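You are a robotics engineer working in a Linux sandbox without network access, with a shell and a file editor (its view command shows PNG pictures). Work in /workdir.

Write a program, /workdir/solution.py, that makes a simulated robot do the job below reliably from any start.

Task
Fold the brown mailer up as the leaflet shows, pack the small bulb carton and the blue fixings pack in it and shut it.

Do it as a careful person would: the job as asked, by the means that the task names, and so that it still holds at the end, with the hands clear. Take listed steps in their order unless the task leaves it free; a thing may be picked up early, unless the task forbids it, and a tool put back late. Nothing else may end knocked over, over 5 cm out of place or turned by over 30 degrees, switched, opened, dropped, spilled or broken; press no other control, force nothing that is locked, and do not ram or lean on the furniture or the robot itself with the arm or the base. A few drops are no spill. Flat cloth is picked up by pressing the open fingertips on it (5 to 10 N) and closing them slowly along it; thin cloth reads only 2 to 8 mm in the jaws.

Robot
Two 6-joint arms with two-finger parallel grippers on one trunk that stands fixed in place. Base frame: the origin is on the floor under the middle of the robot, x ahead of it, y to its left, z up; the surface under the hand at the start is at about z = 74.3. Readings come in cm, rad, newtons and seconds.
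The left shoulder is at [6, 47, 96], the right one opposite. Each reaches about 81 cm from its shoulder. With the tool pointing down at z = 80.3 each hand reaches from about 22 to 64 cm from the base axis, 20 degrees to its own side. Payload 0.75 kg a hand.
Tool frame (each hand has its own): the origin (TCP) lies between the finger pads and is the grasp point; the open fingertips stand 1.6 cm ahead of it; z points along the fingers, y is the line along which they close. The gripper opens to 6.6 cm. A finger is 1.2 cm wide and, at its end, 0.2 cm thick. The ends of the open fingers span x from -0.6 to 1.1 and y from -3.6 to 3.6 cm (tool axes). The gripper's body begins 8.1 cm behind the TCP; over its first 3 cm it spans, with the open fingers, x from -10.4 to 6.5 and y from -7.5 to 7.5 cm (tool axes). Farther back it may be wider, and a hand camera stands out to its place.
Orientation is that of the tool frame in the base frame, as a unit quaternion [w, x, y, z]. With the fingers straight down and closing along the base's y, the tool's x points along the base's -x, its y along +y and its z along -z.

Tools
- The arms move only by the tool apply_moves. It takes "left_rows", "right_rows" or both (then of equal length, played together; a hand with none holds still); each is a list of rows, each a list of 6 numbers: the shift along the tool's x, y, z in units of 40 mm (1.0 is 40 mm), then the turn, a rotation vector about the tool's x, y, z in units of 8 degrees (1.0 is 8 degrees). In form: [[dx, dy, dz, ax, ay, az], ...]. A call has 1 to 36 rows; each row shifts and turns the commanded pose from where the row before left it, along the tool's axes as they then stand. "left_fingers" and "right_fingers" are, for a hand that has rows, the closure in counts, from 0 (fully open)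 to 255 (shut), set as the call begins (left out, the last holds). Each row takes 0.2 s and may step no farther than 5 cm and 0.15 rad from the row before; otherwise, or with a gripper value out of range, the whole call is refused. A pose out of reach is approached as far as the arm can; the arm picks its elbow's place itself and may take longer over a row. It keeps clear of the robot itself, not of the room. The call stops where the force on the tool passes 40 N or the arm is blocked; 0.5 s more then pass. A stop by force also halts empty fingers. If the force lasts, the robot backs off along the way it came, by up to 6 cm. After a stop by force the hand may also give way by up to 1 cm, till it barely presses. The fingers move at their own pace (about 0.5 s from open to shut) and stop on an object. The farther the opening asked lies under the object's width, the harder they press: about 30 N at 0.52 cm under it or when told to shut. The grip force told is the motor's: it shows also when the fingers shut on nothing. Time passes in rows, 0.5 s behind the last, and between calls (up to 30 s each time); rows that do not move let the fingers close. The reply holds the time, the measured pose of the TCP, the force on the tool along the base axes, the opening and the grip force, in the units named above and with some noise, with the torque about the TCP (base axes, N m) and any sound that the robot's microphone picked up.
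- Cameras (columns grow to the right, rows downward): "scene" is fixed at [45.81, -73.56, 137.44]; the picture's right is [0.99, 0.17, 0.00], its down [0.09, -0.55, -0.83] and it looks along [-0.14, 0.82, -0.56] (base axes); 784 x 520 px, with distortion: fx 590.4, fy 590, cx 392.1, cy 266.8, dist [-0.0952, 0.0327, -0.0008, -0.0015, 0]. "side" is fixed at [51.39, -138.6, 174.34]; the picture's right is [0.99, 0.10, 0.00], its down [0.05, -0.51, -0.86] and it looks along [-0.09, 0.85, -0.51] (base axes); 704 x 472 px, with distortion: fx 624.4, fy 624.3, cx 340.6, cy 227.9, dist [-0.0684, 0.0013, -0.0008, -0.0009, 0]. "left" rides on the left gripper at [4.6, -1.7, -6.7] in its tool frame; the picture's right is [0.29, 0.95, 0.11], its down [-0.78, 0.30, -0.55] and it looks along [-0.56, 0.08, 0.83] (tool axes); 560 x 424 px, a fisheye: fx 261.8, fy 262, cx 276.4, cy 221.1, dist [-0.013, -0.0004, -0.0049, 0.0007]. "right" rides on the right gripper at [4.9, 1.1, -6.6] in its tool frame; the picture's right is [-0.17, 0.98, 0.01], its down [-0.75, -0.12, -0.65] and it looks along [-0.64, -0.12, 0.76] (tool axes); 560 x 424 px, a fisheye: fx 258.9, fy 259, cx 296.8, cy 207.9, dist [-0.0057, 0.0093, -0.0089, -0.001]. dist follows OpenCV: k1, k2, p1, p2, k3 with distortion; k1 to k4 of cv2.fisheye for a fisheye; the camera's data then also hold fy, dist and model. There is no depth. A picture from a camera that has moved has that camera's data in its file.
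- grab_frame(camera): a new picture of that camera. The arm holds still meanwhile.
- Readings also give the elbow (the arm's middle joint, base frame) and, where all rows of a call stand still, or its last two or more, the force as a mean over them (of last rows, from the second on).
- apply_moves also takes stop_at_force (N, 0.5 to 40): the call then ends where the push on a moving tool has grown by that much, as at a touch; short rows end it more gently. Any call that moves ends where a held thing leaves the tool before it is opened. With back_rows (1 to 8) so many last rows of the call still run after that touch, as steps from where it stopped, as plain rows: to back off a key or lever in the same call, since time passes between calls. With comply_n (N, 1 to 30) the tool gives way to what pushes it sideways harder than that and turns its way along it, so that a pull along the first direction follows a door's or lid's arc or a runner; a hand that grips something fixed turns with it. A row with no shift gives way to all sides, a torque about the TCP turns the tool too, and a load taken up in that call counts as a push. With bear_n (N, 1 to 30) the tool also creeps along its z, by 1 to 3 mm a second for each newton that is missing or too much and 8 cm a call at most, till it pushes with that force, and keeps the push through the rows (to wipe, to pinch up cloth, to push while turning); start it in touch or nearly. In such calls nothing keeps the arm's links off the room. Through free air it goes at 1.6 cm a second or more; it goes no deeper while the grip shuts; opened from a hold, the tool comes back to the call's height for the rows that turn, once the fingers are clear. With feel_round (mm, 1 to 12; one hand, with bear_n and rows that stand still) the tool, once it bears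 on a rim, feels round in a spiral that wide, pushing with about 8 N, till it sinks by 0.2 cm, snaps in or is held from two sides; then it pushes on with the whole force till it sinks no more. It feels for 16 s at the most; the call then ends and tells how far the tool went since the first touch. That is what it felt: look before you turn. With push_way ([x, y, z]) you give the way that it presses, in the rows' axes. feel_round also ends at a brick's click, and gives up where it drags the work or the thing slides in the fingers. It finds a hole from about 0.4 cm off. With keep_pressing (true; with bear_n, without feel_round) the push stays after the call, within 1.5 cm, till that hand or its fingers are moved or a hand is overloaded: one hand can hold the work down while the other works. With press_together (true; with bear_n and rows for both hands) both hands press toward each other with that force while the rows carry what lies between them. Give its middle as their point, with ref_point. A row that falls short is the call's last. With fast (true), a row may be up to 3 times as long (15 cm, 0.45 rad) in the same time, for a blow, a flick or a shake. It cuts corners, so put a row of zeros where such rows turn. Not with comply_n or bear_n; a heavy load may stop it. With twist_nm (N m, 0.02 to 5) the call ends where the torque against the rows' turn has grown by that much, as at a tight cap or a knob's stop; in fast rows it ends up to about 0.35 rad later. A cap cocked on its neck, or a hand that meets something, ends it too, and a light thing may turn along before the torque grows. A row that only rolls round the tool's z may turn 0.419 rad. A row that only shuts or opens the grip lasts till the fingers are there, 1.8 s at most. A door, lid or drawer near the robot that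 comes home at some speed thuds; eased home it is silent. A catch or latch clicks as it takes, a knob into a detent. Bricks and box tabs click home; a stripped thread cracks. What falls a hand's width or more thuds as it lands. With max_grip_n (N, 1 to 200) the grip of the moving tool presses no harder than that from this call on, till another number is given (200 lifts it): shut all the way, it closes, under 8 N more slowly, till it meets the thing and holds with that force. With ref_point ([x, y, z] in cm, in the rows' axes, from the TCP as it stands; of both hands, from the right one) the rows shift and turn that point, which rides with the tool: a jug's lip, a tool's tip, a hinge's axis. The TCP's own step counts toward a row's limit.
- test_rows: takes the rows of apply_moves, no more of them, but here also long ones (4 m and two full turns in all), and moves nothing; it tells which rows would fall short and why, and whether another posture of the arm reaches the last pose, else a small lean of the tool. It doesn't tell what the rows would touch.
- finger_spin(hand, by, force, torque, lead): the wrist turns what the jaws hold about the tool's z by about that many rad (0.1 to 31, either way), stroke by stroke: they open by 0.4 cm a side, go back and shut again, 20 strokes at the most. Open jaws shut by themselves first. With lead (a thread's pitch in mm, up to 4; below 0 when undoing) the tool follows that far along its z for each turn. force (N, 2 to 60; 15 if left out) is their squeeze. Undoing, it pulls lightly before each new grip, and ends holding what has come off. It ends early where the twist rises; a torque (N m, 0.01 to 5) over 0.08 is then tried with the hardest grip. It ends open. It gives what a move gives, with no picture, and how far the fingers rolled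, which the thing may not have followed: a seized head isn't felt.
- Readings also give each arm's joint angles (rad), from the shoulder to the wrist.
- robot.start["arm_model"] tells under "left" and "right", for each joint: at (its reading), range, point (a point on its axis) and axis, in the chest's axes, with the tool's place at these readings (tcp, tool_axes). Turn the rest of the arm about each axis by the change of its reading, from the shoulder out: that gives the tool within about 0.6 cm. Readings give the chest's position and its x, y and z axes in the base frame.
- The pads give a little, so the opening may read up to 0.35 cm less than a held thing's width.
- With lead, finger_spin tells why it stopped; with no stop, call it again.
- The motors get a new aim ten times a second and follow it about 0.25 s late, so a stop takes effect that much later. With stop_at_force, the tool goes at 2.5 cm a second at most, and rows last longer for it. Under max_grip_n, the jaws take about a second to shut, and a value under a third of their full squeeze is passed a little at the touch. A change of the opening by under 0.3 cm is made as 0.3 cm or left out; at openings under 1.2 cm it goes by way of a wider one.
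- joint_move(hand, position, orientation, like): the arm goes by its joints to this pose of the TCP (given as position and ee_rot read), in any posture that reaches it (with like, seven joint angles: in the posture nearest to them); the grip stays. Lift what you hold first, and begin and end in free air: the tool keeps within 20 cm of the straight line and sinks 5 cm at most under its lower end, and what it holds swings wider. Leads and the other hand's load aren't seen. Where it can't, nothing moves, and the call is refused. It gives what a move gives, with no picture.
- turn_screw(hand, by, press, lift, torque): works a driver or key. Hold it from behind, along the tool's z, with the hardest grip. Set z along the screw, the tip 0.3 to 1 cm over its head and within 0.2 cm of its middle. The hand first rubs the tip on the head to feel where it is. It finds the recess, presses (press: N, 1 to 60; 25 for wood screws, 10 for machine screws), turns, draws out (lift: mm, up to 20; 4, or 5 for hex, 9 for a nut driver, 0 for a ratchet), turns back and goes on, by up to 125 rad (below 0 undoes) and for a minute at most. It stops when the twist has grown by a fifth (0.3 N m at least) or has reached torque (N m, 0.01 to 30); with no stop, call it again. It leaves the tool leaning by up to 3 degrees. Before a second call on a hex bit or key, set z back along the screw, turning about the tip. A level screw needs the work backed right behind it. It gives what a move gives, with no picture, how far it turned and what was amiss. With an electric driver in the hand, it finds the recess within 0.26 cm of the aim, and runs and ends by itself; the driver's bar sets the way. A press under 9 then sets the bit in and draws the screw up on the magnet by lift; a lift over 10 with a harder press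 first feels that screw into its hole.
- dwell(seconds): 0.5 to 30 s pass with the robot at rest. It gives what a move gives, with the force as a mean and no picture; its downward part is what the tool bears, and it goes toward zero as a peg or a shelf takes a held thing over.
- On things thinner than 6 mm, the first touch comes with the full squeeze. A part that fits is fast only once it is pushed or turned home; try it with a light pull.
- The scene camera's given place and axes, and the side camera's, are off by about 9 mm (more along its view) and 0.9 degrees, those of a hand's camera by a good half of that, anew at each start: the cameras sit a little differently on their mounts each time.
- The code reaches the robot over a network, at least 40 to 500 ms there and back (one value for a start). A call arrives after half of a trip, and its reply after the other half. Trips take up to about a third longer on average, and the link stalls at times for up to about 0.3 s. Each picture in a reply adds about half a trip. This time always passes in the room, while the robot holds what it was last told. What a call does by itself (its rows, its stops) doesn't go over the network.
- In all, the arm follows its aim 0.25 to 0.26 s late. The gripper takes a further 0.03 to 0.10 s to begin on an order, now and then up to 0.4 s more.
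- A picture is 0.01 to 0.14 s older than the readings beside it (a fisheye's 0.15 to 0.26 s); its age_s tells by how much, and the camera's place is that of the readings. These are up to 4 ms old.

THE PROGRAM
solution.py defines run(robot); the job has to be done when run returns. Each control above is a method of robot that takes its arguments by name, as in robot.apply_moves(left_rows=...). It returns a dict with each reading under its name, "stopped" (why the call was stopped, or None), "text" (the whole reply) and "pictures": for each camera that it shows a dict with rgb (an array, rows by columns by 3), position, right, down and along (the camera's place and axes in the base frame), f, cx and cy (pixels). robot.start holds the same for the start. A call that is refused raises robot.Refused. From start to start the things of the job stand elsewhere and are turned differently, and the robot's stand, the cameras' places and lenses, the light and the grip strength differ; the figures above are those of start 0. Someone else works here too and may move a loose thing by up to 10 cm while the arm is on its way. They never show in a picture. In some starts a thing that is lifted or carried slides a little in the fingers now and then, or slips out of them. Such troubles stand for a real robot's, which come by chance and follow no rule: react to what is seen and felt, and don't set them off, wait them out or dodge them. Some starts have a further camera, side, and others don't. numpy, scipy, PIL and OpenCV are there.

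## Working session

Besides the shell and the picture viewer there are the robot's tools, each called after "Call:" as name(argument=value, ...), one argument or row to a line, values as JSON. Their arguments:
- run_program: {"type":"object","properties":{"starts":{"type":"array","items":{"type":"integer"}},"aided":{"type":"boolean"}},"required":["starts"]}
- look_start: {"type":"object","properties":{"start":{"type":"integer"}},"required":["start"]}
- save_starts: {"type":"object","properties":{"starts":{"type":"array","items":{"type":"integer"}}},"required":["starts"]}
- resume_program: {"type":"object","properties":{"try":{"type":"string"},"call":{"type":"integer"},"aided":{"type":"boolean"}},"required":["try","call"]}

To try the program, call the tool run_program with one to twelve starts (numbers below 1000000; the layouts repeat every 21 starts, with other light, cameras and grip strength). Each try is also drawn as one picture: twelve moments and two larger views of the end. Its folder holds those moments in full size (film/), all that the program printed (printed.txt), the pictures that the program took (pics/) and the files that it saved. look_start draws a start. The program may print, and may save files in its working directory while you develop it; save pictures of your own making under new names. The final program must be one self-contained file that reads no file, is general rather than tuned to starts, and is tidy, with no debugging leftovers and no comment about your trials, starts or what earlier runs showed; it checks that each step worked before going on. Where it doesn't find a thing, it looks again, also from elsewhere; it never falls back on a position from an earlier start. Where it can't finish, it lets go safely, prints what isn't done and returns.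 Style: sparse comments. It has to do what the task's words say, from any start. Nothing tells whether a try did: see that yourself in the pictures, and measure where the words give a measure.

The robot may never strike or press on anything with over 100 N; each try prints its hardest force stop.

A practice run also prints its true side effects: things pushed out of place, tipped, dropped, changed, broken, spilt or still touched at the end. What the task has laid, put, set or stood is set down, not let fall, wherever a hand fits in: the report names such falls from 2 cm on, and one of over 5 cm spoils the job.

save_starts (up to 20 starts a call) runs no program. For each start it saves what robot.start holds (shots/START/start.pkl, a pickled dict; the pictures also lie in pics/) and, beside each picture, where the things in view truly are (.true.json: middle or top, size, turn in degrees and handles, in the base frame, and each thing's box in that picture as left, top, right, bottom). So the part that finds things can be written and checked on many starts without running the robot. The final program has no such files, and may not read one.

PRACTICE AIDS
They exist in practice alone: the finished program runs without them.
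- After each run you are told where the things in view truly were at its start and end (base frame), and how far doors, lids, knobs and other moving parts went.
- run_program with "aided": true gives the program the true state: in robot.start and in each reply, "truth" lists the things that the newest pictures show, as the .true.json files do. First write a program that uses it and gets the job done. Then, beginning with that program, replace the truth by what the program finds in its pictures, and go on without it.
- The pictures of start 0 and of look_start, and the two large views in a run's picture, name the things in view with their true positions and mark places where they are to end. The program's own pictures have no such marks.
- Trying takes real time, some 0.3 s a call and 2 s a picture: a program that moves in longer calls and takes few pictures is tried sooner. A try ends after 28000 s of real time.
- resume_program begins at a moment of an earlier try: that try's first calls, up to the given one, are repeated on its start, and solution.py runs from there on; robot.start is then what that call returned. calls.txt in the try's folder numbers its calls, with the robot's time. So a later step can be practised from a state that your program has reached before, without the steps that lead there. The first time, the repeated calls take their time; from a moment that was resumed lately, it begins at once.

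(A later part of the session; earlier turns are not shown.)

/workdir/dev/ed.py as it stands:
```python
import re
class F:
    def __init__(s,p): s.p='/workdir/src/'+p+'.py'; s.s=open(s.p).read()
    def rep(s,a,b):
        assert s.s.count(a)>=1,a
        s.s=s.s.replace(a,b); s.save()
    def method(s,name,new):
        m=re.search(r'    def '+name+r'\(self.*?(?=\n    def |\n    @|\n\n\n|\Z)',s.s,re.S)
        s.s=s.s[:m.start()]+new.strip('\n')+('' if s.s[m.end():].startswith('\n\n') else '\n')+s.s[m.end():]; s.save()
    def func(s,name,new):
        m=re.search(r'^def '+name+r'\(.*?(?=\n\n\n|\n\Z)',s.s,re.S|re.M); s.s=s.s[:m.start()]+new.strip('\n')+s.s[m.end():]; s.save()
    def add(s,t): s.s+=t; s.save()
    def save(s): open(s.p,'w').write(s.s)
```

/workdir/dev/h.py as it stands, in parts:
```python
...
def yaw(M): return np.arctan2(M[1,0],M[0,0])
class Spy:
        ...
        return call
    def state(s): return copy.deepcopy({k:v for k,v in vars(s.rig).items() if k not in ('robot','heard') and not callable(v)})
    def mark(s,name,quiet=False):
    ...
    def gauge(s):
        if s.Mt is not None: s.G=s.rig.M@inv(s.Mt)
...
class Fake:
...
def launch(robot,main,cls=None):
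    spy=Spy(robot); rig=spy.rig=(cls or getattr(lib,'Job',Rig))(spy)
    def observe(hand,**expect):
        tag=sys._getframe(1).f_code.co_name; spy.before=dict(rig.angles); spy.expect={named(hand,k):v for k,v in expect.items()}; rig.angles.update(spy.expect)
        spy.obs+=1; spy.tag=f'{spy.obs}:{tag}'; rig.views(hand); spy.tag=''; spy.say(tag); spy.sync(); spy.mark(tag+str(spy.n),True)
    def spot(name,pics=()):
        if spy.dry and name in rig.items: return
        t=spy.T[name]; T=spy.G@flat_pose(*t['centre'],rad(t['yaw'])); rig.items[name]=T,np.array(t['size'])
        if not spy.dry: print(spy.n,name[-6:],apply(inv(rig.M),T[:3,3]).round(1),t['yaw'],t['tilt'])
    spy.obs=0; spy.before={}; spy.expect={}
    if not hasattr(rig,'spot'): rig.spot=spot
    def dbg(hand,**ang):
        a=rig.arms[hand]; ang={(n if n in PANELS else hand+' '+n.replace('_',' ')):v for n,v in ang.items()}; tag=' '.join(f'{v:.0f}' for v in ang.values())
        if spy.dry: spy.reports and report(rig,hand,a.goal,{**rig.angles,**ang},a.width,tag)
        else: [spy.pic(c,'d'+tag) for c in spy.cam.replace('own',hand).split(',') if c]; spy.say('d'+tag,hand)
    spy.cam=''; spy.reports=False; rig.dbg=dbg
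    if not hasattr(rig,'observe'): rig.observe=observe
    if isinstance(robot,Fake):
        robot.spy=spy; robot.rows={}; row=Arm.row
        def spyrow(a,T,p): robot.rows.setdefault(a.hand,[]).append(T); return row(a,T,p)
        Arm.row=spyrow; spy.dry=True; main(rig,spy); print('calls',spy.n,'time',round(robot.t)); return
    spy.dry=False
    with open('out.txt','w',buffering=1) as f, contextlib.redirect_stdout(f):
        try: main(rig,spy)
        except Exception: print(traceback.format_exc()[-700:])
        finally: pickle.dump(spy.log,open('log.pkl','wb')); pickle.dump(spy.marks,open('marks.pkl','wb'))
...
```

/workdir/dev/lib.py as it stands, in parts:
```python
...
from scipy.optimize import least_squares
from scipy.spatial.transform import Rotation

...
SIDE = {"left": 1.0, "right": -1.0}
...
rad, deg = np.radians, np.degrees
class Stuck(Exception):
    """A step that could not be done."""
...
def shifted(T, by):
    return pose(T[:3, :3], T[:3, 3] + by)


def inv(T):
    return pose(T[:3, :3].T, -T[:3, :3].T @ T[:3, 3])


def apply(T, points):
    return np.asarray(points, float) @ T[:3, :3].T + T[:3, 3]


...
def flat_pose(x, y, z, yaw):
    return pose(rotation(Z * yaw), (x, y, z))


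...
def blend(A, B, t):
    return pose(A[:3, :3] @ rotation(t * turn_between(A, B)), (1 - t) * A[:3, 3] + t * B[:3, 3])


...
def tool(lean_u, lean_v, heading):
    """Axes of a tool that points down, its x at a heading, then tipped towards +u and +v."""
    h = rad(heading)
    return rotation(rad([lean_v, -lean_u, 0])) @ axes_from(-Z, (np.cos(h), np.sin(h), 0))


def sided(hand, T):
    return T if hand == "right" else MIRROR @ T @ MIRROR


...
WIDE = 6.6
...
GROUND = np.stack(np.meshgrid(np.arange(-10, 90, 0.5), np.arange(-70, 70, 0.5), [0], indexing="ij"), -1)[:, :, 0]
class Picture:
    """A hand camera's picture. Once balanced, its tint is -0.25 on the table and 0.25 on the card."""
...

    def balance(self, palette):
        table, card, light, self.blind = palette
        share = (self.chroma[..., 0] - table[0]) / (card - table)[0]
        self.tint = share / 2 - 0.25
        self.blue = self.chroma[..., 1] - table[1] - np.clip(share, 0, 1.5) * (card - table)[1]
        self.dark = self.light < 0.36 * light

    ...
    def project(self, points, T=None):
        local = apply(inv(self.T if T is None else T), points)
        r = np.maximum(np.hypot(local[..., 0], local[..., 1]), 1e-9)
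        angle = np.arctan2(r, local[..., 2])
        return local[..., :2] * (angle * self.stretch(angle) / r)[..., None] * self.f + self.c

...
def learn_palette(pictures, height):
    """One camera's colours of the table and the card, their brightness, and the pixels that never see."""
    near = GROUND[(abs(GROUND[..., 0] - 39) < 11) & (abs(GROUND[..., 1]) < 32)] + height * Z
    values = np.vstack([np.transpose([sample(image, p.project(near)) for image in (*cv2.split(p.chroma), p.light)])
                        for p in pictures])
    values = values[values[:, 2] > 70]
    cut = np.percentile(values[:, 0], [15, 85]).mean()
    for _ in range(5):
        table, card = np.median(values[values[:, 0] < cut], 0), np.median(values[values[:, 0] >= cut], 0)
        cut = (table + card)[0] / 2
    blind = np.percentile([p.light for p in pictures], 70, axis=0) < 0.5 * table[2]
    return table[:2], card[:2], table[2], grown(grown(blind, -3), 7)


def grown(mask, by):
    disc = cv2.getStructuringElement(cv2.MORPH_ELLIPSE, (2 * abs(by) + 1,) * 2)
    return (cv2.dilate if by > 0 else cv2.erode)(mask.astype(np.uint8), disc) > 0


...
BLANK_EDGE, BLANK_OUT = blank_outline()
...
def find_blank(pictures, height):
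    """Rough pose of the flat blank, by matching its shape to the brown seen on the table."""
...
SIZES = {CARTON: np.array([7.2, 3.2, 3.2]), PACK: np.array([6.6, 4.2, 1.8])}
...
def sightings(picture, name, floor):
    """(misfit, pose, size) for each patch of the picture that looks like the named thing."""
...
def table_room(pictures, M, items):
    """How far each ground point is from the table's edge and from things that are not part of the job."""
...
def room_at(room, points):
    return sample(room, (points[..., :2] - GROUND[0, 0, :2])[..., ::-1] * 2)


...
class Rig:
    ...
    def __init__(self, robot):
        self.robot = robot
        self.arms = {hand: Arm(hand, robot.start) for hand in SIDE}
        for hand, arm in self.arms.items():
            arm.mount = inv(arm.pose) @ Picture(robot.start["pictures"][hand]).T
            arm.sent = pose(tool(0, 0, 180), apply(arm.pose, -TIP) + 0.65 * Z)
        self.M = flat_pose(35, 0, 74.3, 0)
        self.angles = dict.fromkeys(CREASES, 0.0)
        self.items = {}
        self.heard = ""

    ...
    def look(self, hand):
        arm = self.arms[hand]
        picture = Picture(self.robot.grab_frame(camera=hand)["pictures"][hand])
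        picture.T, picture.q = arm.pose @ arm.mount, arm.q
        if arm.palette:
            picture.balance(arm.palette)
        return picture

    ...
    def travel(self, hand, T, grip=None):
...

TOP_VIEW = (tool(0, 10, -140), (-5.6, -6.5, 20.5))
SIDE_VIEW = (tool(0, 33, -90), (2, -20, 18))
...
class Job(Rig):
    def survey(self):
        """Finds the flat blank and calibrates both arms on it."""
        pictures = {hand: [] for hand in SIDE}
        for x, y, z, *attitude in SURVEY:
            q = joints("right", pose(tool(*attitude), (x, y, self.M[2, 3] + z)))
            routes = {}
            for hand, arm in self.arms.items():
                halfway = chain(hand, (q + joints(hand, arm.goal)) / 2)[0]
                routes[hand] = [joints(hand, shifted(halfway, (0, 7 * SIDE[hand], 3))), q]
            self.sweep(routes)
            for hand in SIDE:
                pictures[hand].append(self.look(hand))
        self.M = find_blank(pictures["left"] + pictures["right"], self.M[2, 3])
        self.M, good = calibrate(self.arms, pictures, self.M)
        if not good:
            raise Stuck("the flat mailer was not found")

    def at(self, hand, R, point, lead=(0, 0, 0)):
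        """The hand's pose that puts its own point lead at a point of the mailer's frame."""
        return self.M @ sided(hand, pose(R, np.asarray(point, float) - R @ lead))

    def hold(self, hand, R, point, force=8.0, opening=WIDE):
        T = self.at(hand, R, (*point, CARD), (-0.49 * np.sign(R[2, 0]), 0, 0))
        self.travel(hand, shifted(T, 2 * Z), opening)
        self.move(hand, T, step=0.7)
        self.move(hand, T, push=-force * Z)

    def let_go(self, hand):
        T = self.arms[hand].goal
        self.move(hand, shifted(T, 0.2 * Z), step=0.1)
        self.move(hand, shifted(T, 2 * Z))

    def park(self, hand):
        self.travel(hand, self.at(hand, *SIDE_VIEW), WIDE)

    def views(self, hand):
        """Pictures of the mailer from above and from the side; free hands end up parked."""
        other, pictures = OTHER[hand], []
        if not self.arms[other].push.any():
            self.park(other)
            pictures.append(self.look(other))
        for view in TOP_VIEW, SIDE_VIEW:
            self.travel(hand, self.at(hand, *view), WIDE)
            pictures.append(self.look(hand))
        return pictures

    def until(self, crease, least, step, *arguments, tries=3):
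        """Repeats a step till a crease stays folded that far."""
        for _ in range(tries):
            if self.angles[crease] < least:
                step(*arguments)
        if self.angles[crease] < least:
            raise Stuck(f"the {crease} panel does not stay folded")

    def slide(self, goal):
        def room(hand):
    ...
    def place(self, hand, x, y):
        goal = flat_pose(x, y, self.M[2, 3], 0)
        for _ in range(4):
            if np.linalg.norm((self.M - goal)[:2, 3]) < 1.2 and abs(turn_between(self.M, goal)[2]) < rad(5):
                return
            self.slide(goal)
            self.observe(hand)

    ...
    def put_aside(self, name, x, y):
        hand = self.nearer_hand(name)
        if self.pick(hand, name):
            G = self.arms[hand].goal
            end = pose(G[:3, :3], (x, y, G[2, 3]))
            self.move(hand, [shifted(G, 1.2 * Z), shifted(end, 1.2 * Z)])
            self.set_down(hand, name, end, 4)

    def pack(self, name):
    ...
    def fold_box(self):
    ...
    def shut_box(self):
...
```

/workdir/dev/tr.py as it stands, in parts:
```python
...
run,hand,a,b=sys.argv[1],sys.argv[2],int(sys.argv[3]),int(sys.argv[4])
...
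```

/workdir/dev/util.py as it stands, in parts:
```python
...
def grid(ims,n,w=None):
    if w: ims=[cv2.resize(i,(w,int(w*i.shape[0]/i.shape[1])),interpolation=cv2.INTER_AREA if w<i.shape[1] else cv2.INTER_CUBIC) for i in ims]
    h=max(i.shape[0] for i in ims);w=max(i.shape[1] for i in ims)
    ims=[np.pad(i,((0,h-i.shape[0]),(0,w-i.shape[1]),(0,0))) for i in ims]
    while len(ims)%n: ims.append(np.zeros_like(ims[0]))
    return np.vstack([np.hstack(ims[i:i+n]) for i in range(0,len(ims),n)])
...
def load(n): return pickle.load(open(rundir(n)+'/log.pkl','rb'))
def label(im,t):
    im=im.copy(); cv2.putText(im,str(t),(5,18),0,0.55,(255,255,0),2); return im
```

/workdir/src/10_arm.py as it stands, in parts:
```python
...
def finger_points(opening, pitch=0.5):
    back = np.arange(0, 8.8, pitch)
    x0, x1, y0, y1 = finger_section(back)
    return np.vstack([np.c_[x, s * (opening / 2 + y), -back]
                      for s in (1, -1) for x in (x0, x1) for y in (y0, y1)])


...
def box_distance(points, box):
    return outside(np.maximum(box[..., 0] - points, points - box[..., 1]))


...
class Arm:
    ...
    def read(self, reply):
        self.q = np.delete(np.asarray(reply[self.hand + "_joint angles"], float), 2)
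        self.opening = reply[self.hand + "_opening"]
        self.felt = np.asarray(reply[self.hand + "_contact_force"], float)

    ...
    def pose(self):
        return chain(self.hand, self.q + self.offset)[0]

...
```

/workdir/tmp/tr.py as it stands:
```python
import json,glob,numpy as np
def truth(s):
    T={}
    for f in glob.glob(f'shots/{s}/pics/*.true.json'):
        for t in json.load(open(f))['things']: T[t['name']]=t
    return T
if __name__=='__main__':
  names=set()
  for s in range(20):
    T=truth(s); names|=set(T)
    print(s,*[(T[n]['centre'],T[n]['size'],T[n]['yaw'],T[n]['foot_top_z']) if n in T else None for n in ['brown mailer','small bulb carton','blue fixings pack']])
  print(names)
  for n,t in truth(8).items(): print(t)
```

View /workdir/tmp/a.png

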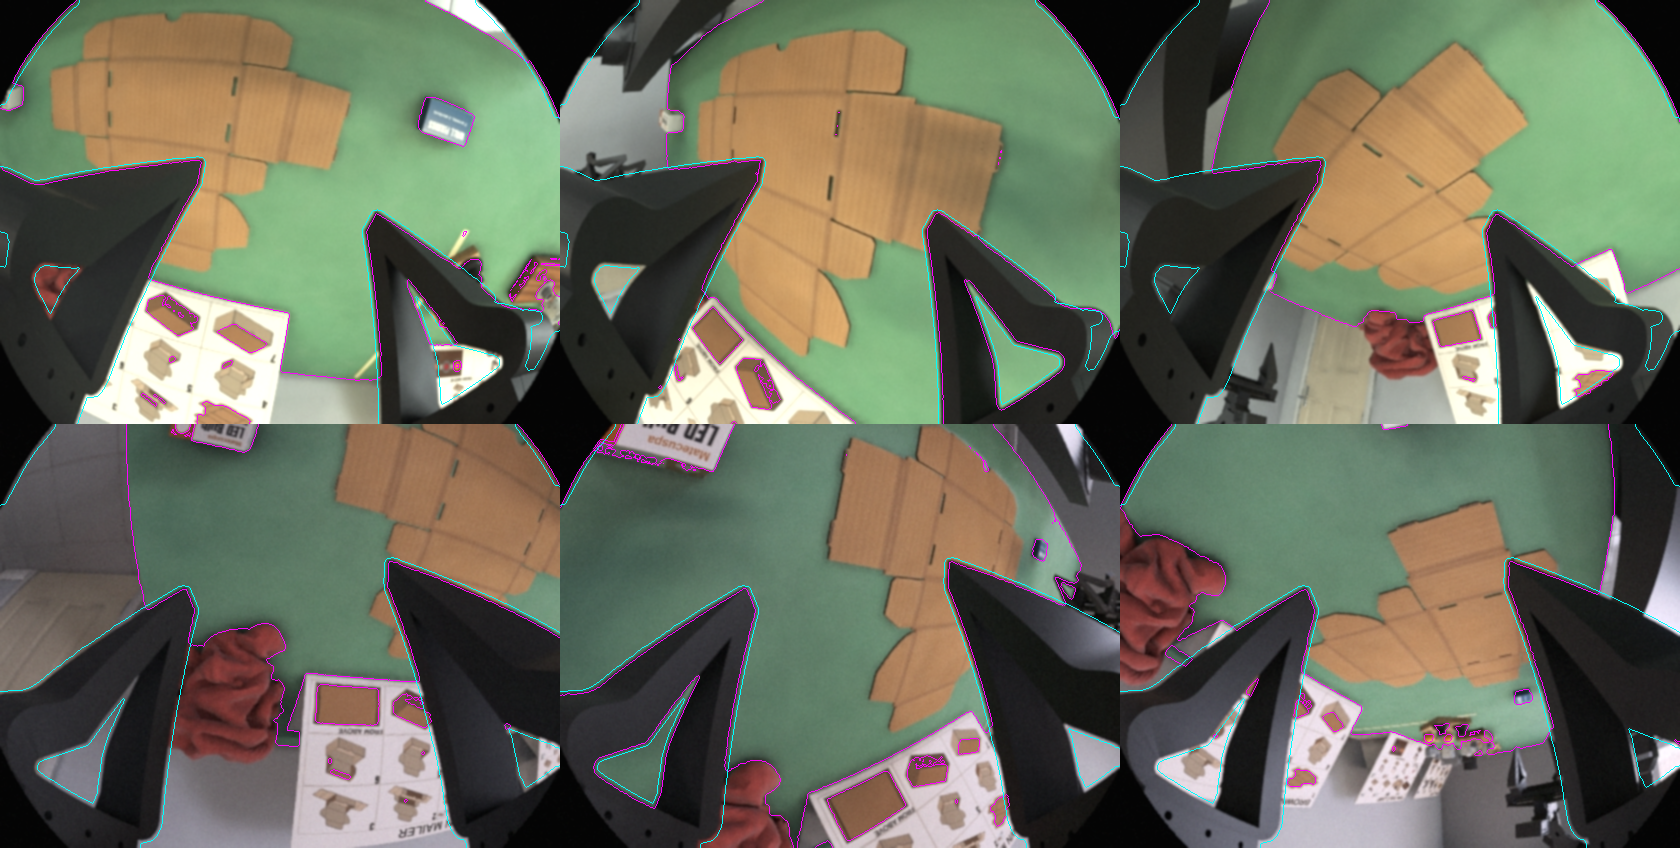

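```bash
cd /workdir && python3 - <<'E'
import sys; sys.path.insert(0,'dev')
from ed import F
f=F('30_vision')
f.rep('''    def balance(self, palette):
        table, card, light, self.blind = palette
''','''    def balance(self, arm):
        table, card, light, corners = arm.palette
        blind = corners.astype(np.uint8)
        for finger in self.project(finger_points(arm.opening), arm.mount).reshape(2, 4, -1, 2):
            for k in range(13):
                cv2.fillConvexPoly(blind, cv2.convexHull(finger[:, k:k + 2].reshape(-1, 2).astype(np.int32)), 1)
        self.blind = grown(blind, 7)
''')
f.rep('''    blind = np.percentile([p.light for p in pictures], 70, axis=0) < 0.5 * table[2]
    return table[:2], card[:2], table[2], grown(grown(blind, -3), 7)''','''    return table[:2], card[:2], table[2], np.max([p.light for p in pictures], 0) < 0.4 * table[2]''')
F('40_rig').rep('picture.balance(arm.palette)','picture.balance(arm)')
f=F('50_job')
f.rep('''        self.M = find_blank(''','''        for hand, arm in self.arms.items():
            arm.palette = learn_palette(pictures[hand], self.M[2, 3])
            for picture in pictures[hand]:
                picture.balance(arm)
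        self.M = find_blank(''')
f.rep('''            raise Stuck("the flat mailer was not found")
''','''            raise Stuck("the flat mailer was not found")
        return pictures["left"] + pictures["right"]

    def scan(self, hand):
        for y, lean in (16, 8), (25, -10), (38, -12):
            self.travel(hand, sided(hand, pose(tool(0, lean, -90), (35, -y, self.M[2, 3] + 24))), WIDE)
            yield self.look(hand)

    def spot(self, name, pictures):
        """Takes over the best sighting of a thing, if there is a good one."""
        seen = [fit for picture in pictures for fit in sightings(picture, name, self.M[2, 3]) if fit[0] < 0.33]
        if seen:
            self.items[name] = min(seen, key=lambda fit: fit[0])[1:]
        return bool(seen)

    def make_room(self, pictures):
        """Chooses where to fold, moves the things to pack out of the hands' way, and slides the blank there."""
        scans = [picture for hand in SIDE for picture in self.scan(hand)]
        for name in SIZES:
            if not self.spot(name, scans) and not self.spot(name, pictures):
                raise Stuck(f"the {name} was not found")
        room = table_room(pictures + scans, self.M, self.items)

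        def cramped(place):
            lack = np.maximum(1.5 - room_at(room, FOOTHOLD + place), 0)
            return 20 * lack.max() + 60 * lack.mean() + np.linalg.norm(np.subtract(place, (33, 3)))

        x, y = min(((x, y) for x in np.arange(29.5, 36.1, 0.5) for y in range(1, 7)), key=cramped)
        swept = np.vstack([apply(blend(self.M, flat_pose(x, y, 0, 0), t), BLANK_EDGE[::3]) for t in np.linspace(0, 1, 7)])
        spots = GROUND[(abs(GROUND[..., 0] - 37) < 12) & (abs(abs(GROUND[..., 1]) - 37) < 12)][:, :2]

        def in_way(points):
            gap = np.minimum(box_distance(points[:, None], WORK_ZONES).min(1), cdist(points, swept[:, :2]).min(1) - 1)
            return np.maximum(4.3 - gap, 0)

        for name in SIZES:
            for _ in range(3):
                here = self.items[name][0][:2, 3]
                if in_way(here[None]) > 0.8:
                    cost = 20 * (in_way(spots) + np.maximum(4.5 - room_at(room, spots), 0)) + cdist([here], spots)[0]
                    self.put_aside(name, *spots[np.argmin(cost + 1e3 * (spots[:, 1] * here[1] < 0))])
        self.room = room; print('place', x, y)
        self.place("left", x, y)
''')
f.rep('''TOP_VIEW =''','''WORK_ZONES = np.array([[(18, 70), (-24.5, 28)], [(33, 41), (-31.5, 34)], [(33, 51), (0, 34)]])
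FOOTHOLD = np.vstack([BLANK_EDGE[BLANK_EDGE[:, 0] > -4.5, :2], [(21, 15), (21, 19), (21, 23)]])
TOP_VIEW =''')
F('00_base').rep('from scipy.spatial.transform','from scipy.spatial.distance import cdist\nfrom scipy.spatial.transform')
p='/workdir/dev/h.py'; s=open(p).read()
i=s.index("    def spot(name"); k=s.index("    def dbg(hand")
s=s[:i]+'''    own=rig.spot
    def spot(name,pics=()):
        if spy.dry and name in rig.items: return True
        t=spy.T[name]; T=spy.G@flat_pose(*t['centre'],rad(t['yaw']))
        ok=not spy.dry and own(name,pics)
        if not spy.dry: print(spy.n,name[-4:],apply(inv(rig.M),T[:3,3]).round(1),t['yaw'],t['tilt'],*(('err',(rig.items[name][0]-T)[:3,3].round(1),round((deg(yaw(rig.items[name][0])-yaw(T))+90)%180-90),(rig.items[name][1]-t['size']).round(1)) if ok else ['MISSED']))
        if not ok and (spy.dry or spy.aid): rig.items[name]=T,np.array(t['size']); ok=True
        return ok
    spy.obs=0; spy.before={}; spy.expect={}; spy.aid=True; rig.spot=spot
'''+s[k:]
s=s.replace("('robot','heard')","('robot','heard','room')")
s=s.replace("    def state(s): return copy.deepcopy({k:v for k,v in vars(s.rig).items() if k not in ('robot','heard','room') and not callable(v)})","    def state(s): return copy.deepcopy({k:v for k,v in vars(s.rig).items() if k not in ('robot','heard','room') and not callable(v)},{id(a.palette):a.palette for a in s.rig.arms.values()})")
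s=s.replace("        robot.spy=spy; robot.rows={};","        lib.calibrate=lambda *a:(spy.Mt,True); lib.find_blank=lambda *a:spy.Mt; lib.table_room=lambda *a:np.full(GROUND.shape[:2],9.)\n        robot.spy=spy; robot.rows={};")
open(p,'w').write(s)
E
dev/mk 8 <<'E'
def main(j,s):
    pics=j.survey(); s.gauge(); print('G',(inv(s.Mt)@j.M)[:3,3],deg(yaw(s.G)))
    j.make_room(pics); np.save('room.npy',j.room)
    j.fold_box()
    for n in SIZES: j.pack(n)
    j.shut_box()
E
for s in 0 1 3 9 11 13; do echo $s; dev/dry $s | grep -v ltable; done
```

```text
G [0. 0. 0.] 1.0270397899778796e-15
place 33.0 3
   warn 140: {'ljoint': -0.01} ['raise_back', 'until', 'lift_back', 'move']
   warn 141: {'ltable': 0.88} ['raise_back', 'until', 'lift_back', 'move']
   warn 142: {'ltable': 0.8} ['raise_back', 'until', 'lift_back', 'move']
   warn 143: {'ltable': 0.8} ['raise_back', 'until', 'lift_back', 'move']
   warn 146: {'ltable': 0.8} ['lift_back', 'views', 'travel', 'move']
calls 547 time 1020
0
G [0. 0. 0.] 1.5635181516975476e-15
place 33.0 3
   warn 48: {'rjoint': -0.34} ['slide', 'park', 'travel', 'sweep']
   warn 49: {'rjoint': -0.34} ['slide', 'park', 'travel', 'move']
   warn 58: {'rjoint': -0.19} ['views', 'park', 'travel', 'sweep']
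calls 537 time 995
1
G [0. 0. 0.] -1.403175617223114e-16
place 33.0 3
calls 535 time 983
3
G [0. 0. 0.] 1.3073449283745594e-15
place 33.0 3
calls 535 time 990
9
G [0. 0. 0.] 1.2045034327812594e-15
place 33.0 3
   warn 129: {'ljoint': -0.01} ['raise_back', 'until', 'lift_back', 'move']
calls 534 time 982
11
G [0. 0. 0.] 8.879490398953788e-16
place 33.0 3
   warn 129: {'ljoint': -0.01} ['raise_back', 'until', 'lift_back', 'move']
calls 534 time 984
13
G [0. 0. 0.] 4.323698283733011e-16
place 33.0 3
   warn 48: {'ljoint': -0.34} ['slide', 'park', 'travel', 'sweep']
   warn 59: {'ljoint': -0.22} ['place', 'views', 'travel', 'sweep']
   warn 129: {'ljoint': -0.0} ['raise_back', 'until', 'lift_back', 'move']
calls 535 time 988
```

```bash
cd /workdir && python3 - <<'E'
import sys; sys.path.insert(0,'dev')
from ed import F
f=F('50_job')
f.method('park','''
    def park(self, hand, view=SIDE_VIEW):
        x, y, z = self.M[:3, 3]
        self.travel(hand, shifted(sided(hand, view), (np.clip(x, 31, 43), np.clip(y, -3, 5), z)), WIDE)
''')
f.rep("self.travel(hand, self.at(hand, *view), WIDE)","self.park(hand, view)")
f.rep("TOP_VIEW = (","TOP_VIEW = pose("); f.rep("SIDE_VIEW = (","SIDE_VIEW = pose(")
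E
dev/dry 0 | tail -2
```

```text
   warn 135: {'ltable': 0.8} ['views', 'park', 'travel', 'move']
calls 536 time 991
```

Call:
run_program(
  starts=[8],
  aided=true,
)

```text
start 8: the program ran to its end; ended at 398 s after 205 calls; force stops 0; side effects: none; picture: runs/048_start8/film.png
truly, at the start (base frame, cm): brown mailer middle [36.7, 12.2, 73.4], turned -73.0 degrees; small bulb carton middle [38.6, -15.2, 74.9], turned -94.0 degrees; brown mailer inside top [37.0, 12.3, 73.6], turned -73.0 degrees; blue fixings pack middle [40.7, 35.4, 74.2], turned -117.0 degrees; brown mailer right front ear middle [32.1, -1.0, 73.4], turned to -0.0 degrees (shut 90.0, open 0.0); brown mailer right outer wall middle [40.2, 0.5, 73.4], turned to -0.0 degrees (shut 90.0, open 0.0); brown mailer right wall top middle [41.1, -2.6, 73.4], turned to 0.0 degrees (shut 90.0, open 0.0); brown mailer right inner wall middle [42.0, -5.7, 73.4], turned to 0.0 degrees (shut 90.0, open 0.0); brown mailer front wall middle [28.7, 9.9, 73.4], turned to 0.0 degrees (shut 90.0, open 0.0); brown mailer right back ear middle [47.7, 3.7, 73.4], turned to 0.0 degrees (shut 90.0, open 0.0); brown mailer left back ear middle [41.2, 25.4, 73.4], turned to 0.0 degrees (shut 90.0, open 0.0); brown mailer left lid wing middle [49.5, 26.8, 73.4], turned to 0.0 degrees (shut 90.0, open 0.0); brown mailer back wall middle [44.6, 14.6, 73.4], turned to -0.0 degrees (shut 90.0, open 0.0); brown mailer left wall top middle [32.2, 27.1, 73.4], turned to 0.0 degrees (shut 90.0, open 0.0); brown mailer left inner wall middle [31.3, 30.1, 73.4], turned to 0.0 degrees (shut 90.0, open 0.0); brown mailer left outer wall middle [33.1, 24.0, 73.4], turned to -0.0 degrees (shut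 90.0, open 0.0)
truly, at the end (base frame, cm): brown mailer middle [36.6, 5.4, 73.4], turned -72.0 degrees; small bulb carton middle [44.5, -29.3, 74.9], turned -94.0 degrees; brown mailer inside top [37.0, 5.5, 73.6], turned -72.0 degrees; blue fixings pack middle [40.6, 37.7, 74.2], turned -117.0 degrees; brown mailer left inner wall middle [30.8, 23.1, 73.8], turned to 6.2 degrees (shut 90.0, open 0.0); brown mailer left back ear middle [40.8, 18.7, 73.4], turned to 0.0 degrees (shut 90.0, open 0.0); brown mailer right inner wall middle [42.4, -12.4, 73.4], turned to 0.1 degrees (shut 90.0, open 0.0); brown mailer left wall top middle [31.8, 20.1, 73.4], turned to 0.4 degrees (shut 90.0, open 0.0); brown mailer right wall top middle [41.4, -9.4, 73.4], turned to 0.2 degrees (shut 90.0, open 0.0); brown mailer left outer wall middle [32.8, 17.0, 73.4], turned to -0.0 degrees (shut 90.0, open 0.0); brown mailer right front ear middle [32.4, -8.0, 73.4], turned to 0.0 degrees (shut 90.0, open 0.0); brown mailer right outer wall middle [40.4, -6.3, 73.4], turned to -0.0 degrees (shut 90.0, open 0.0); brown mailer left lid wing middle [49.1, 20.3, 73.4], turned to 0.0 degrees (shut 90.0, open 0.0); brown mailer left front ear middle [25.3, 13.6, 73.4], turned to 0.0 degrees (shut 90.0, open 0.0); brown mailer right back ear middle [47.9, -2.9, 73.4], turned to 0.0 degrees (shut 90.0, open 0.0); brown mailer back wall middle [44.5, 7.9, 73.4], turned to -0.0 degrees (shut 90.0, open 0.0)
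truly, parts that move: brown mailer right front ear turns from 90 (shut) to 0 (open) degrees: -0 at the start, -0 to -0 on the way, 0 at the end; brown mailer right outer wall turns from 90 (shut) to 0 (open) degrees: -0 at the start, -0 to -0 on the way, -0 at the end; brown mailer right wall top turns from 90 (shut) to 0 (open) degrees: 0 at the start, 0 to 0.7 on the way, 0.2 at the end; brown mailer right inner wall turns from 90 (shut) to 0 (open) degrees: 0 at the start, -0.4 to 0.1 on the way, 0.1 at the end; brown mailer front wall turns from 90 (shut) to 0 (open) degrees: 0 at the start, 0 to 0 on the way, 0 at the end; brown mailer right back ear turns from 90 (shut) to 0 (open) degrees: 0 at the start, 0 to 0 on the way, 0 at the end; brown mailer left back ear turns from 90 (shut) to 0 (open) degrees: 0 at the start, 0 to 0 on the way, 0 at the end; brown mailer left lid wing turns from 90 (shut) to 0 (open) degrees: 0 at the start, 0 to 0 on the way, 0 at the end
```

```bash
cd /workdir; dev/o
```

```text
== runs/048_start8
G [-0.56 1.07 -0.1 ] 0.7769504558316457
36 rton [ -6. -26.8 1.7] -94.0 0 MISSED
36 pack [10.5 21.1 1. ] -117.0 0 err [ 0.1 -0. -0.1] 0 [ 0. 0. -0.2]
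38 rton [ -6. -26.8 1.7] -94.0 0 err [-0. 0.3 -0.1] 1 [-0.2 -0.1 -0.1]
44 d r -5.9,-26.5,1.0 lag -1,1,-1 F 0,0,2 g3.10
47 d r -4.1,-41.8,1.1 lag -1,-1,-1 F -5,-4,6 g3.10
51 pack [10.5 21.1 1. ] -117.0 0 err [ 0.1 -0.1 -0.1] 0 [-0.1 0. -0.2]
54 d l 10.4,20.9,0.3 lag -1,-1,-2 F -2,0,2 g3.81
57 d l 11.0,23.2,0.2 lag -1,1,-2 F 0,0,3 g3.81
place 33.0 3
76 place dM 1.5,3.5,0.0,20.7
91 place dM 0.8,2.7,0.0,20.1
106 place dM 1.0,2.8,0.0,20.7
121 place
127 d l 0.0,17.9,1.4 lag 0,2,-2 F -6,8,22 g6.13 dM 0.0,0.0,0.0,-0.0 lt=14 li=16
136 pry dM 0.1,-0.2,0.0,0.1 lt=0 li=3
142 d l 0.0,17.9,1.4 lag 0,2,-2 F -5,6,21 g6.13 dM 0.0,0.1,0.0,-0.0 lt=13 li=21
151 pry dM 0.1,-0.1,0.0,0.1 lt=0 li=6
160 d r -0.6,-17.0,0.6 lag -9,4,-10 F -2,3,13 g2.86 dM -0.5,-0.7,0.0,0.2
169 pry dM 0.4,0.0,0.0,-0.7
178 d r -0.6,-17.3,0.6 lag -7,2,-10 F -2,1,14 g2.65 dM -0.3,-0.8,0.0,0.3
187 pry dM 0.5,0.0,0.0,-0.5
196 d r -0.4,-17.4,1.0 lag -5,2,-6 F -3,-1,18 g4.24 dM -0.1,-0.4,0.0,-0.0
205 pry dM 0.5,-0.1,0.0,-0.7
Traceback (most recent call last):
 File "/workdir/dev/h.py", line 121, in launch
 try: main(rig,spy)
 ~~~~^^^^^^^^^
 File "solution.py", line 7, in main
 j.fold_box()
 ~~~~~~~~~~^^
 File "/workdir/dev/lib.py", line 1309, in fold_box
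 self.until(hand + " inner", 4, self.pry, hand, PRY_INNER)
 ~~~~~~~~~~^^^^^^^^^^^^^^^^^^^^^^^^^^^^^^^^^^^^^^^^^^^^^^^
 File "/workdir/dev/lib.py", line 921, in until
 raise Stuck(f"the {crease} panel does not stay folded")
lib.Stuck: the right inner panel does not stay folded
```

View /workdir/runs/048_start8/film.png

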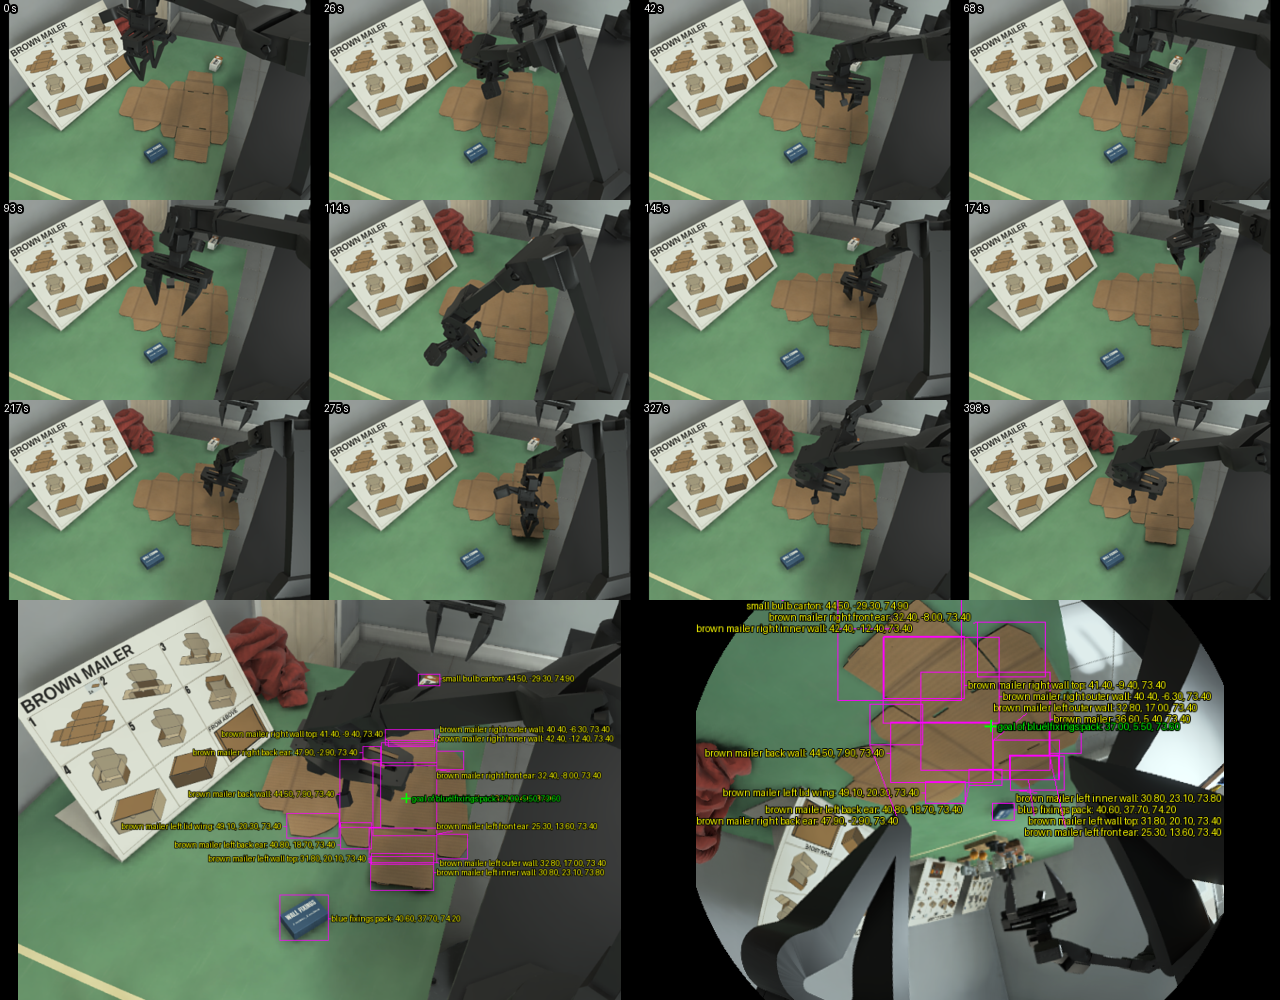

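```bash
cd /workdir && cat dev/tr.py; python3 - <<'E'
import sys; sys.path.insert(0,'dev')
from h import *
for e in U.load(48):
    if 58<=e['n']<=92 and e['kind']!='pic':
        A=e['state']['arms']; M=e['G']@e['Mt']
        t=dict(l.split(': ',1) for l in e['text'].split('\n') if ': ' in l)
        print(e['n'],'M',M[:2,3].round(1),round(deg(yaw(M))),len(e['fresh']),*[f"{h[0]} {a.goal[:3,3].round(1)} {t[h+'_position']} {t[h+'_contact_force']}" for h,a in A.items() if a.goal[2,3]<80])
E
```

```text
from h import *
import sys
run,hand,a,b=sys.argv[1],sys.argv[2],int(sys.argv[3]),int(sys.argv[4])
for e in U.load(run):
    if a<=e['n']<=b:
        st=e['state']; arm=st['arms'][hand]
        if 'text' in e:
            import re
            m=re.search(hand+r'.joint[a-z ]*: *\[([^\]]*)\]',e['text']); arm.q=np.delete(np.array(eval(m.group(1))),2)
            arm.opening=float(re.search(hand+r'_opening: *([-0-9.]+)',e['text']).group(1))
        B=inv(st['M']); f=lambda T:[apply(B@T,(0,s*arm.opening/2,0)) for s in (1,-1)]
        D=B@e['G']@e['Mt']; print(e['n'],e['kind'][:4],'dM',D[:2,3],round(deg(yaw(D))),*f(arm.pose),'goal',f(arm.goal)[0],{SHORT[k]:round(v) for k,v in e['ang'].items() if k in e['fresh'] and abs(v)>3})
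58 M [35.8 13.1] 17 12 l [39.5 38.5 73.6] [41.73, 39.05, 75.49] [-2.0, 0.8, 3.1] r [ 44.5 -28.   78.3] [44.57, -29.83, 79.75] [0.7, 0.1, -5.0]
59 M [35.8 13.1] 17 12 l [39.5 38.5 77.6] [41.68, 38.9, 79.66] [3.2, -0.5, -4.5] r [ 44.5 -28.   78.3] [44.57, -29.83, 79.75] [1.1, 0.4, -4.8]
60 M [35.8 13.1] 17 12 l [39.5 38.5 77.6] [41.68, 38.9, 79.66] [3.0, -1.3, -5.1] r [ 44.5 -28.   78.3] [44.75, -29.65, 80.14] [0.1, 0.4, -4.3]
61 M [35.8 13.1] 17 13 l [39.5 38.5 77.6] [41.68, 38.9, 79.66] [3.6, -1.1, -4.5]
62 M [35.8 13.1] 17 13 l [39.5 38.5 77.6] [41.68, 38.9, 79.67] [1.7, -0.7, -4.0]
63 M [35.8 13.1] 17 13 l [31.1 15.3 75.6] [32.41, 14.61, 78.2] [1.7, -0.8, 1.2]
64 M [35.8 13.1] 17 13 l [31.1 15.3 73.6] [32.32, 14.74, 76.07] [-2.0, 1.6, 2.3]
65 M [35.8 13.1] 18 13 l [31.1 15.3 73.6] [32.33, 14.71, 75.97] [-0.6, 2.1, 13.5]
66 M [35.8 13.1] 18 13 l [31.1 15.3 73.6] [32.33, 14.71, 75.97] [0.2, 2.5, 13.7]
67 M [34.9  6.7] 21 13 l [29.2  6.5 73.6] [30.66, 5.64, 76.09] [-2.4, 8.5, 10.4]
68 M [34.9  6.7] 21 13 l [29.2  6.5 73.6] [30.65, 5.65, 76.08] [-2.2, 6.7, 12.1]
69 M [34.9  6.6] 21 13 l [29.2  6.5 73.8] [30.21, 5.25, 76.27] [-1.9, 2.9, -1.0]
70 M [34.9  6.6] 21 13 l [29.2  6.5 75.6] [30.15, 5.15, 78.22] [1.2, -0.7, -4.6]
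71 M [34.9  6.6] 21 13 l [29.2  6.5 75.6] [30.13, 5.15, 78.23] [1.1, -0.7, -5.3]
73 M [34.9  6.6] 21 13
75 M [34.9  6.6] 21 13
77 M [34.9  6.7] 21 13
78 M [34.9  6.6] 21 13 l [30.1  8.6 75.6] [31.12, 7.38, 78.43] [-3.2, 5.1, 2.4]
79 M [34.9  6.7] 21 13 l [30.1  8.6 73.6] [31.14, 7.38, 76.18] [-3.5, 5.9, 2.0]
80 M [34.9  6.7] 21 13 l [30.1  8.6 73.6] [31.13, 7.36, 76.05] [0.1, 1.6, 13.7]
81 M [34.9  6.7] 21 13 l [30.1  8.6 73.6] [31.13, 7.35, 76.05] [0.4, 0.5, 13.2]
82 M [34.6  6.4] 21 13 l [29.2  6.5 73.6] [30.88, 5.66, 76.14] [0.4, 8.4, 13.0]
83 M [34.6  6.3] 21 13 l [29.2  6.5 73.6] [30.84, 5.64, 76.14] [-0.3, 4.4, 11.3]
84 M [34.4  6.3] 21 13 l [29.2  6.5 73.8] [30.26, 5.46, 76.17] [0.2, -0.5, -0.9]
85 M [34.4  6.3] 21 13 l [29.2  6.5 75.6] [30.21, 5.16, 78.05] [1.5, -3.1, -5.0]
86 M [34.4  6.3] 21 13 l [29.2  6.5 75.6] [30.21, 5.15, 78.07] [2.0, -3.8, -4.3]
88 M [34.4  6.3] 21 13
90 M [34.4  6.3] 21 13
92 M [34.4  6.3] 21 13
```

```bash
cd /workdir && python3 dev/tr.py 48 left 122 130 | tr -s ' '; python3 dev/tr.py 48 right 152 162| tr -s ' '; python3 dev/tr.py 48 right 193 197| tr -s ' '; head -3 runs/028_start6/out.txt; python3 dev/tr.py 28 right 36 46 | tr -s ' '
```

```text
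122 appl dM [ 0. -0.01] 0 [ 0.07 21.66 2.09] [ 0.01 15.08 2.4 ] goal [-0. 21.54 2.29] {}
123 appl dM [ 0. -0.01] 0 [ 0.03 21.62 0.52] [ 0.01 15.04 0.83] goal [-0. 21.54 0.59] {}
124 appl dM [ 0. -0.01] 0 [-0.04 21.67 -0.07] [-0.06 15.09 0.22] goal [-0. 21.54 -0.01] {}
125 appl dM [ 0. -0.01] 0 [-0.02 21.62 -0.2 ] [-0.04 15.04 0.1 ] goal [-0. 21.54 -0.01] {}
126 appl dM [0.01 0.04] 0 [-0.03 21.31 -0.18] [-0.05 15.08 0.09] goal [-0. 21.22 0. ] {}
127 appl dM [0.01 0.04] 0 [ 0.06 20.69 2.69] [ 0.01 15.14 0.08] goal [-0. 20.48 2.85] {'lt': 14, 'li': 16}
128 dwel dM [0.01 0.04] 0 [ 0.06 20.69 2.69] [ 0.01 15.14 0.08] goal [-0. 20.48 2.85] {'lt': 14, 'li': 16}
129 appl dM [ 0.04 -0.06] 0 [ 0.08 20.89 2.95] [ 0.04 15.06 0.13] goal [-0. 20.64 2.93] {}
130 appl dM [ 0.08 -0.19] 0 [ 0.17 19.61 5.12] [ 0.18 13.62 2.36] goal [-0. 19.64 5.22] {}
152 appl dM [-0. 0.] 0 [ 0.25 -14.61 3.06] [ 0.27 -21.2 2.72] goal [ 0. -14.96 2.6 ] {'li': 6}
153 appl dM [-0. 0.] 0 [ 0.22 -14.54 1.42] [ 0.23 -21.12 1.09] goal [ 0. -14.96 0.9 ] {'li': 6}
154 appl dM [-0. 0.] 0 [ 0.09 -14.82 0.92] [ 0.14 -21.4 0.6 ] goal [ 0. -14.96 0.9 ] {'li': 6}
155 appl dM [-0. 0.] 0 [ 0.02 -15.08 0.83] [ 0.04 -21.66 0.53] goal [ 0. -14.96 0.9 ] {'li': 6}
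156 appl dM [-0. 0.] 0 [ 0.09 -14.89 1.16] [ 0.07 -21.47 0.82] goal [ 0. -14.96 0.9 ] {'li': 6}
157 appl dM [-0. 0.] 0 [ 0.05 -14.92 0.35] [ 0.02 -21.51 0.02] goal [ 0. -14.96 0.3 ] {'li': 6}
158 appl dM [-0. 0.] 0 [ -0.03 -15.06 0.09] [ -0.03 -21.64 -0.22] goal [ 0. -14.96 0.3 ] {'li': 6}
159 appl dM [ 0.02 -0.09] 0 [ -0.03 -15.12 0.09] [ -0.03 -21.59 -0.22] goal [ 0. -14.86 0.3 ] {'li': 6}
160 appl dM [-0.47 -0.67] 0 [ -0.67 -15.69 0.01] [ -0.62 -18.29 1.2 ] goal [ 0. -16.4 0.97] {'li': 6}
161 dwel dM [-0.82 -1.93] 0 [ -1.01 -17.19 0.04] [ -1.01 -17.22 0.05] goal [ 0. -17.69 1.56] {'li': 6}
162 appl dM [ 0.34 -0.12] -1 [ -0.02 -15.32 0.03] [ -0. -21.22 2.83] goal [ 0. -14.74 0.2 ] {'li': 6}
193 appl dM [ 0. -0.] 0 [ -0.05 -14.96 0.3 ] [ -0.09 -21.55 -0.01] goal [ 0. -14.96 0.3 ] {'li': 6}
194 appl dM [ 0. -0.] 0 [ -0.1 -15.02 0. ] [ -0.1 -21.6 -0.31] goal [ 0. -14.96 0.3 ] {'li': 6}
195 appl dM [ 0.04 -0.08] 0 [ -0.1 -15.06 -0. ] [ -0.1 -21.56 -0.31] goal [ 0. -14.85 0.3 ] {'li': 6}
196 appl dM [-0.14 -0.39] 0 [ -0.43 -15.45 0.07] [ -0.42 -19.3 1.84] goal [ 0. -15.77 0.68] {'li': 6}
197 dwel dM [-0.69 -2.21] 0 [ -1.05 -17.47 -0.01] [ -1.05 -17.47 -0.01] goal [ 0. -17.7 1.57] {'li': 6}
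46 ri ri=7
58 li li=7
== p0 call 59 t107
36 appl dM [0.01 0.01] 0 [ 0.05 -14.66 2.83] [ 0.08 -21.24 2.48] goal [ 0. -14.96 2.6 ] {}
37 appl dM [0.01 0.01] 0 [ 0.11 -14.57 1.17] [ 0.15 -21.15 0.8 ] goal [ 0. -14.96 0.9 ] {}
38 appl dM [0.01 0.01] 0 [ 0.22 -14.74 1.16] [ 0.26 -21.32 0.8 ] goal [ 0. -14.96 0.9 ] {}
39 appl dM [0.01 0.01] 0 [ 0.02 -15.02 0.78] [ -0.01 -21.61 0.47] goal [ 0. -14.96 0.9 ] {}
40 appl dM [0.01 0.01] 0 [ -0. -15.07 0.19] [ -0.03 -21.65 -0.11] goal [ 0. -14.96 0.3 ] {}
41 appl dM [0.01 0.01] 0 [ -0.08 -15.1 0.12] [ -0.06 -21.64 -0.17] goal [ 0. -14.98 0.3 ] {}
42 appl dM [ 0. -0.07] 0 [ -0.11 -15.24 0.07] [ -0.12 -21.25 -0.17] goal [ 0. -15.1 0.29] {}
43 appl dM [-0. -0.06] 0 [ -0.06 -15.26 0.2 ] [ -0.07 -20.6 2.71] goal [ 0. -15.02 0.33] {'rt': 8, 'ri': 21}
44 dwel dM [-0. -0.06] 0 [ -0.08 -15.29 0.11] [ -0.09 -20.63 2.63] goal [ 0. -15.02 0.33] {'rt': 7, 'ri': 22}
45 appl dM [ 0. -0.07] 0 [ -0.07 -15.24 0.15] [ -0.04 -21.04 2.95] goal [ 0. -14.78 0.22] {'ri': 7}
46 appl dM [0.04 0.09] 0 [ -0.03 -14.03 2.12] [ -0.01 -19.99 4.95] goal [ 0. -13.66 2.46] {'ri': 7}
```

```bash
cd /workdir && cat >> dev/h.py <<'E'
def picture(e):
    arm=e['state']['arms'][e['cam']]; p=Picture(e['pic']); p.T,p.q=arm.pose@arm.mount,arm.q
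    if arm.palette: p.balance(arm)
    return p
E
cat > dev/t_it.py <<'E'
from h import *
run,a,b=sys.argv[1],int(sys.argv[2]),int(sys.argv[3]); ims=[]
for e in U.load(run):
    if e['kind']=='pic' and a<=e['n']<=b:
        p=picture(e)
        for n in SIZES:
            for mis,T,size in sightings(p,n,e['state']['M'][2,3]): print(e['n'],n,round(mis,2),T[:3,3],round(deg(yaw(T))%180),size)
        odd = (abs(p.blue) > 0.11) | (abs(p.tint) > 0.55) | p.dark
        im=p.rgb.clip(0,255).astype(np.uint8); im[odd&~grown(odd,-1)]=(255,0,255); im[p.blind&~grown(p.blind,-1)]=(0,255,255); ims.append(U.label(im,e['n']))
U.save('a',U.grid(ims,3))
E
python3 dev/t_it.py 48 25 36
```

```text
28 blue fixings pack 3.26 [18.69 24.66 83.21] 62 [15.97  4.13 20.12]
28 blue fixings pack 0.1 [39.76 36.25 73.99] 65 [6.03 3.95 1.67]
30 blue fixings pack 3.17 [17.99 37.79 82.95] 64 [15.89  3.88 19.59]
30 blue fixings pack 0.1 [39.64 36.28 73.99] 64 [6.11 3.94 1.68]
32 blue fixings pack 0.21 [39.25 37.37 73.95] 64 [6.05 3.63 1.6 ]
34 blue fixings pack 0.22 [39.55 37.77 73.94] 63 [5.84 3.63 1.57]
```

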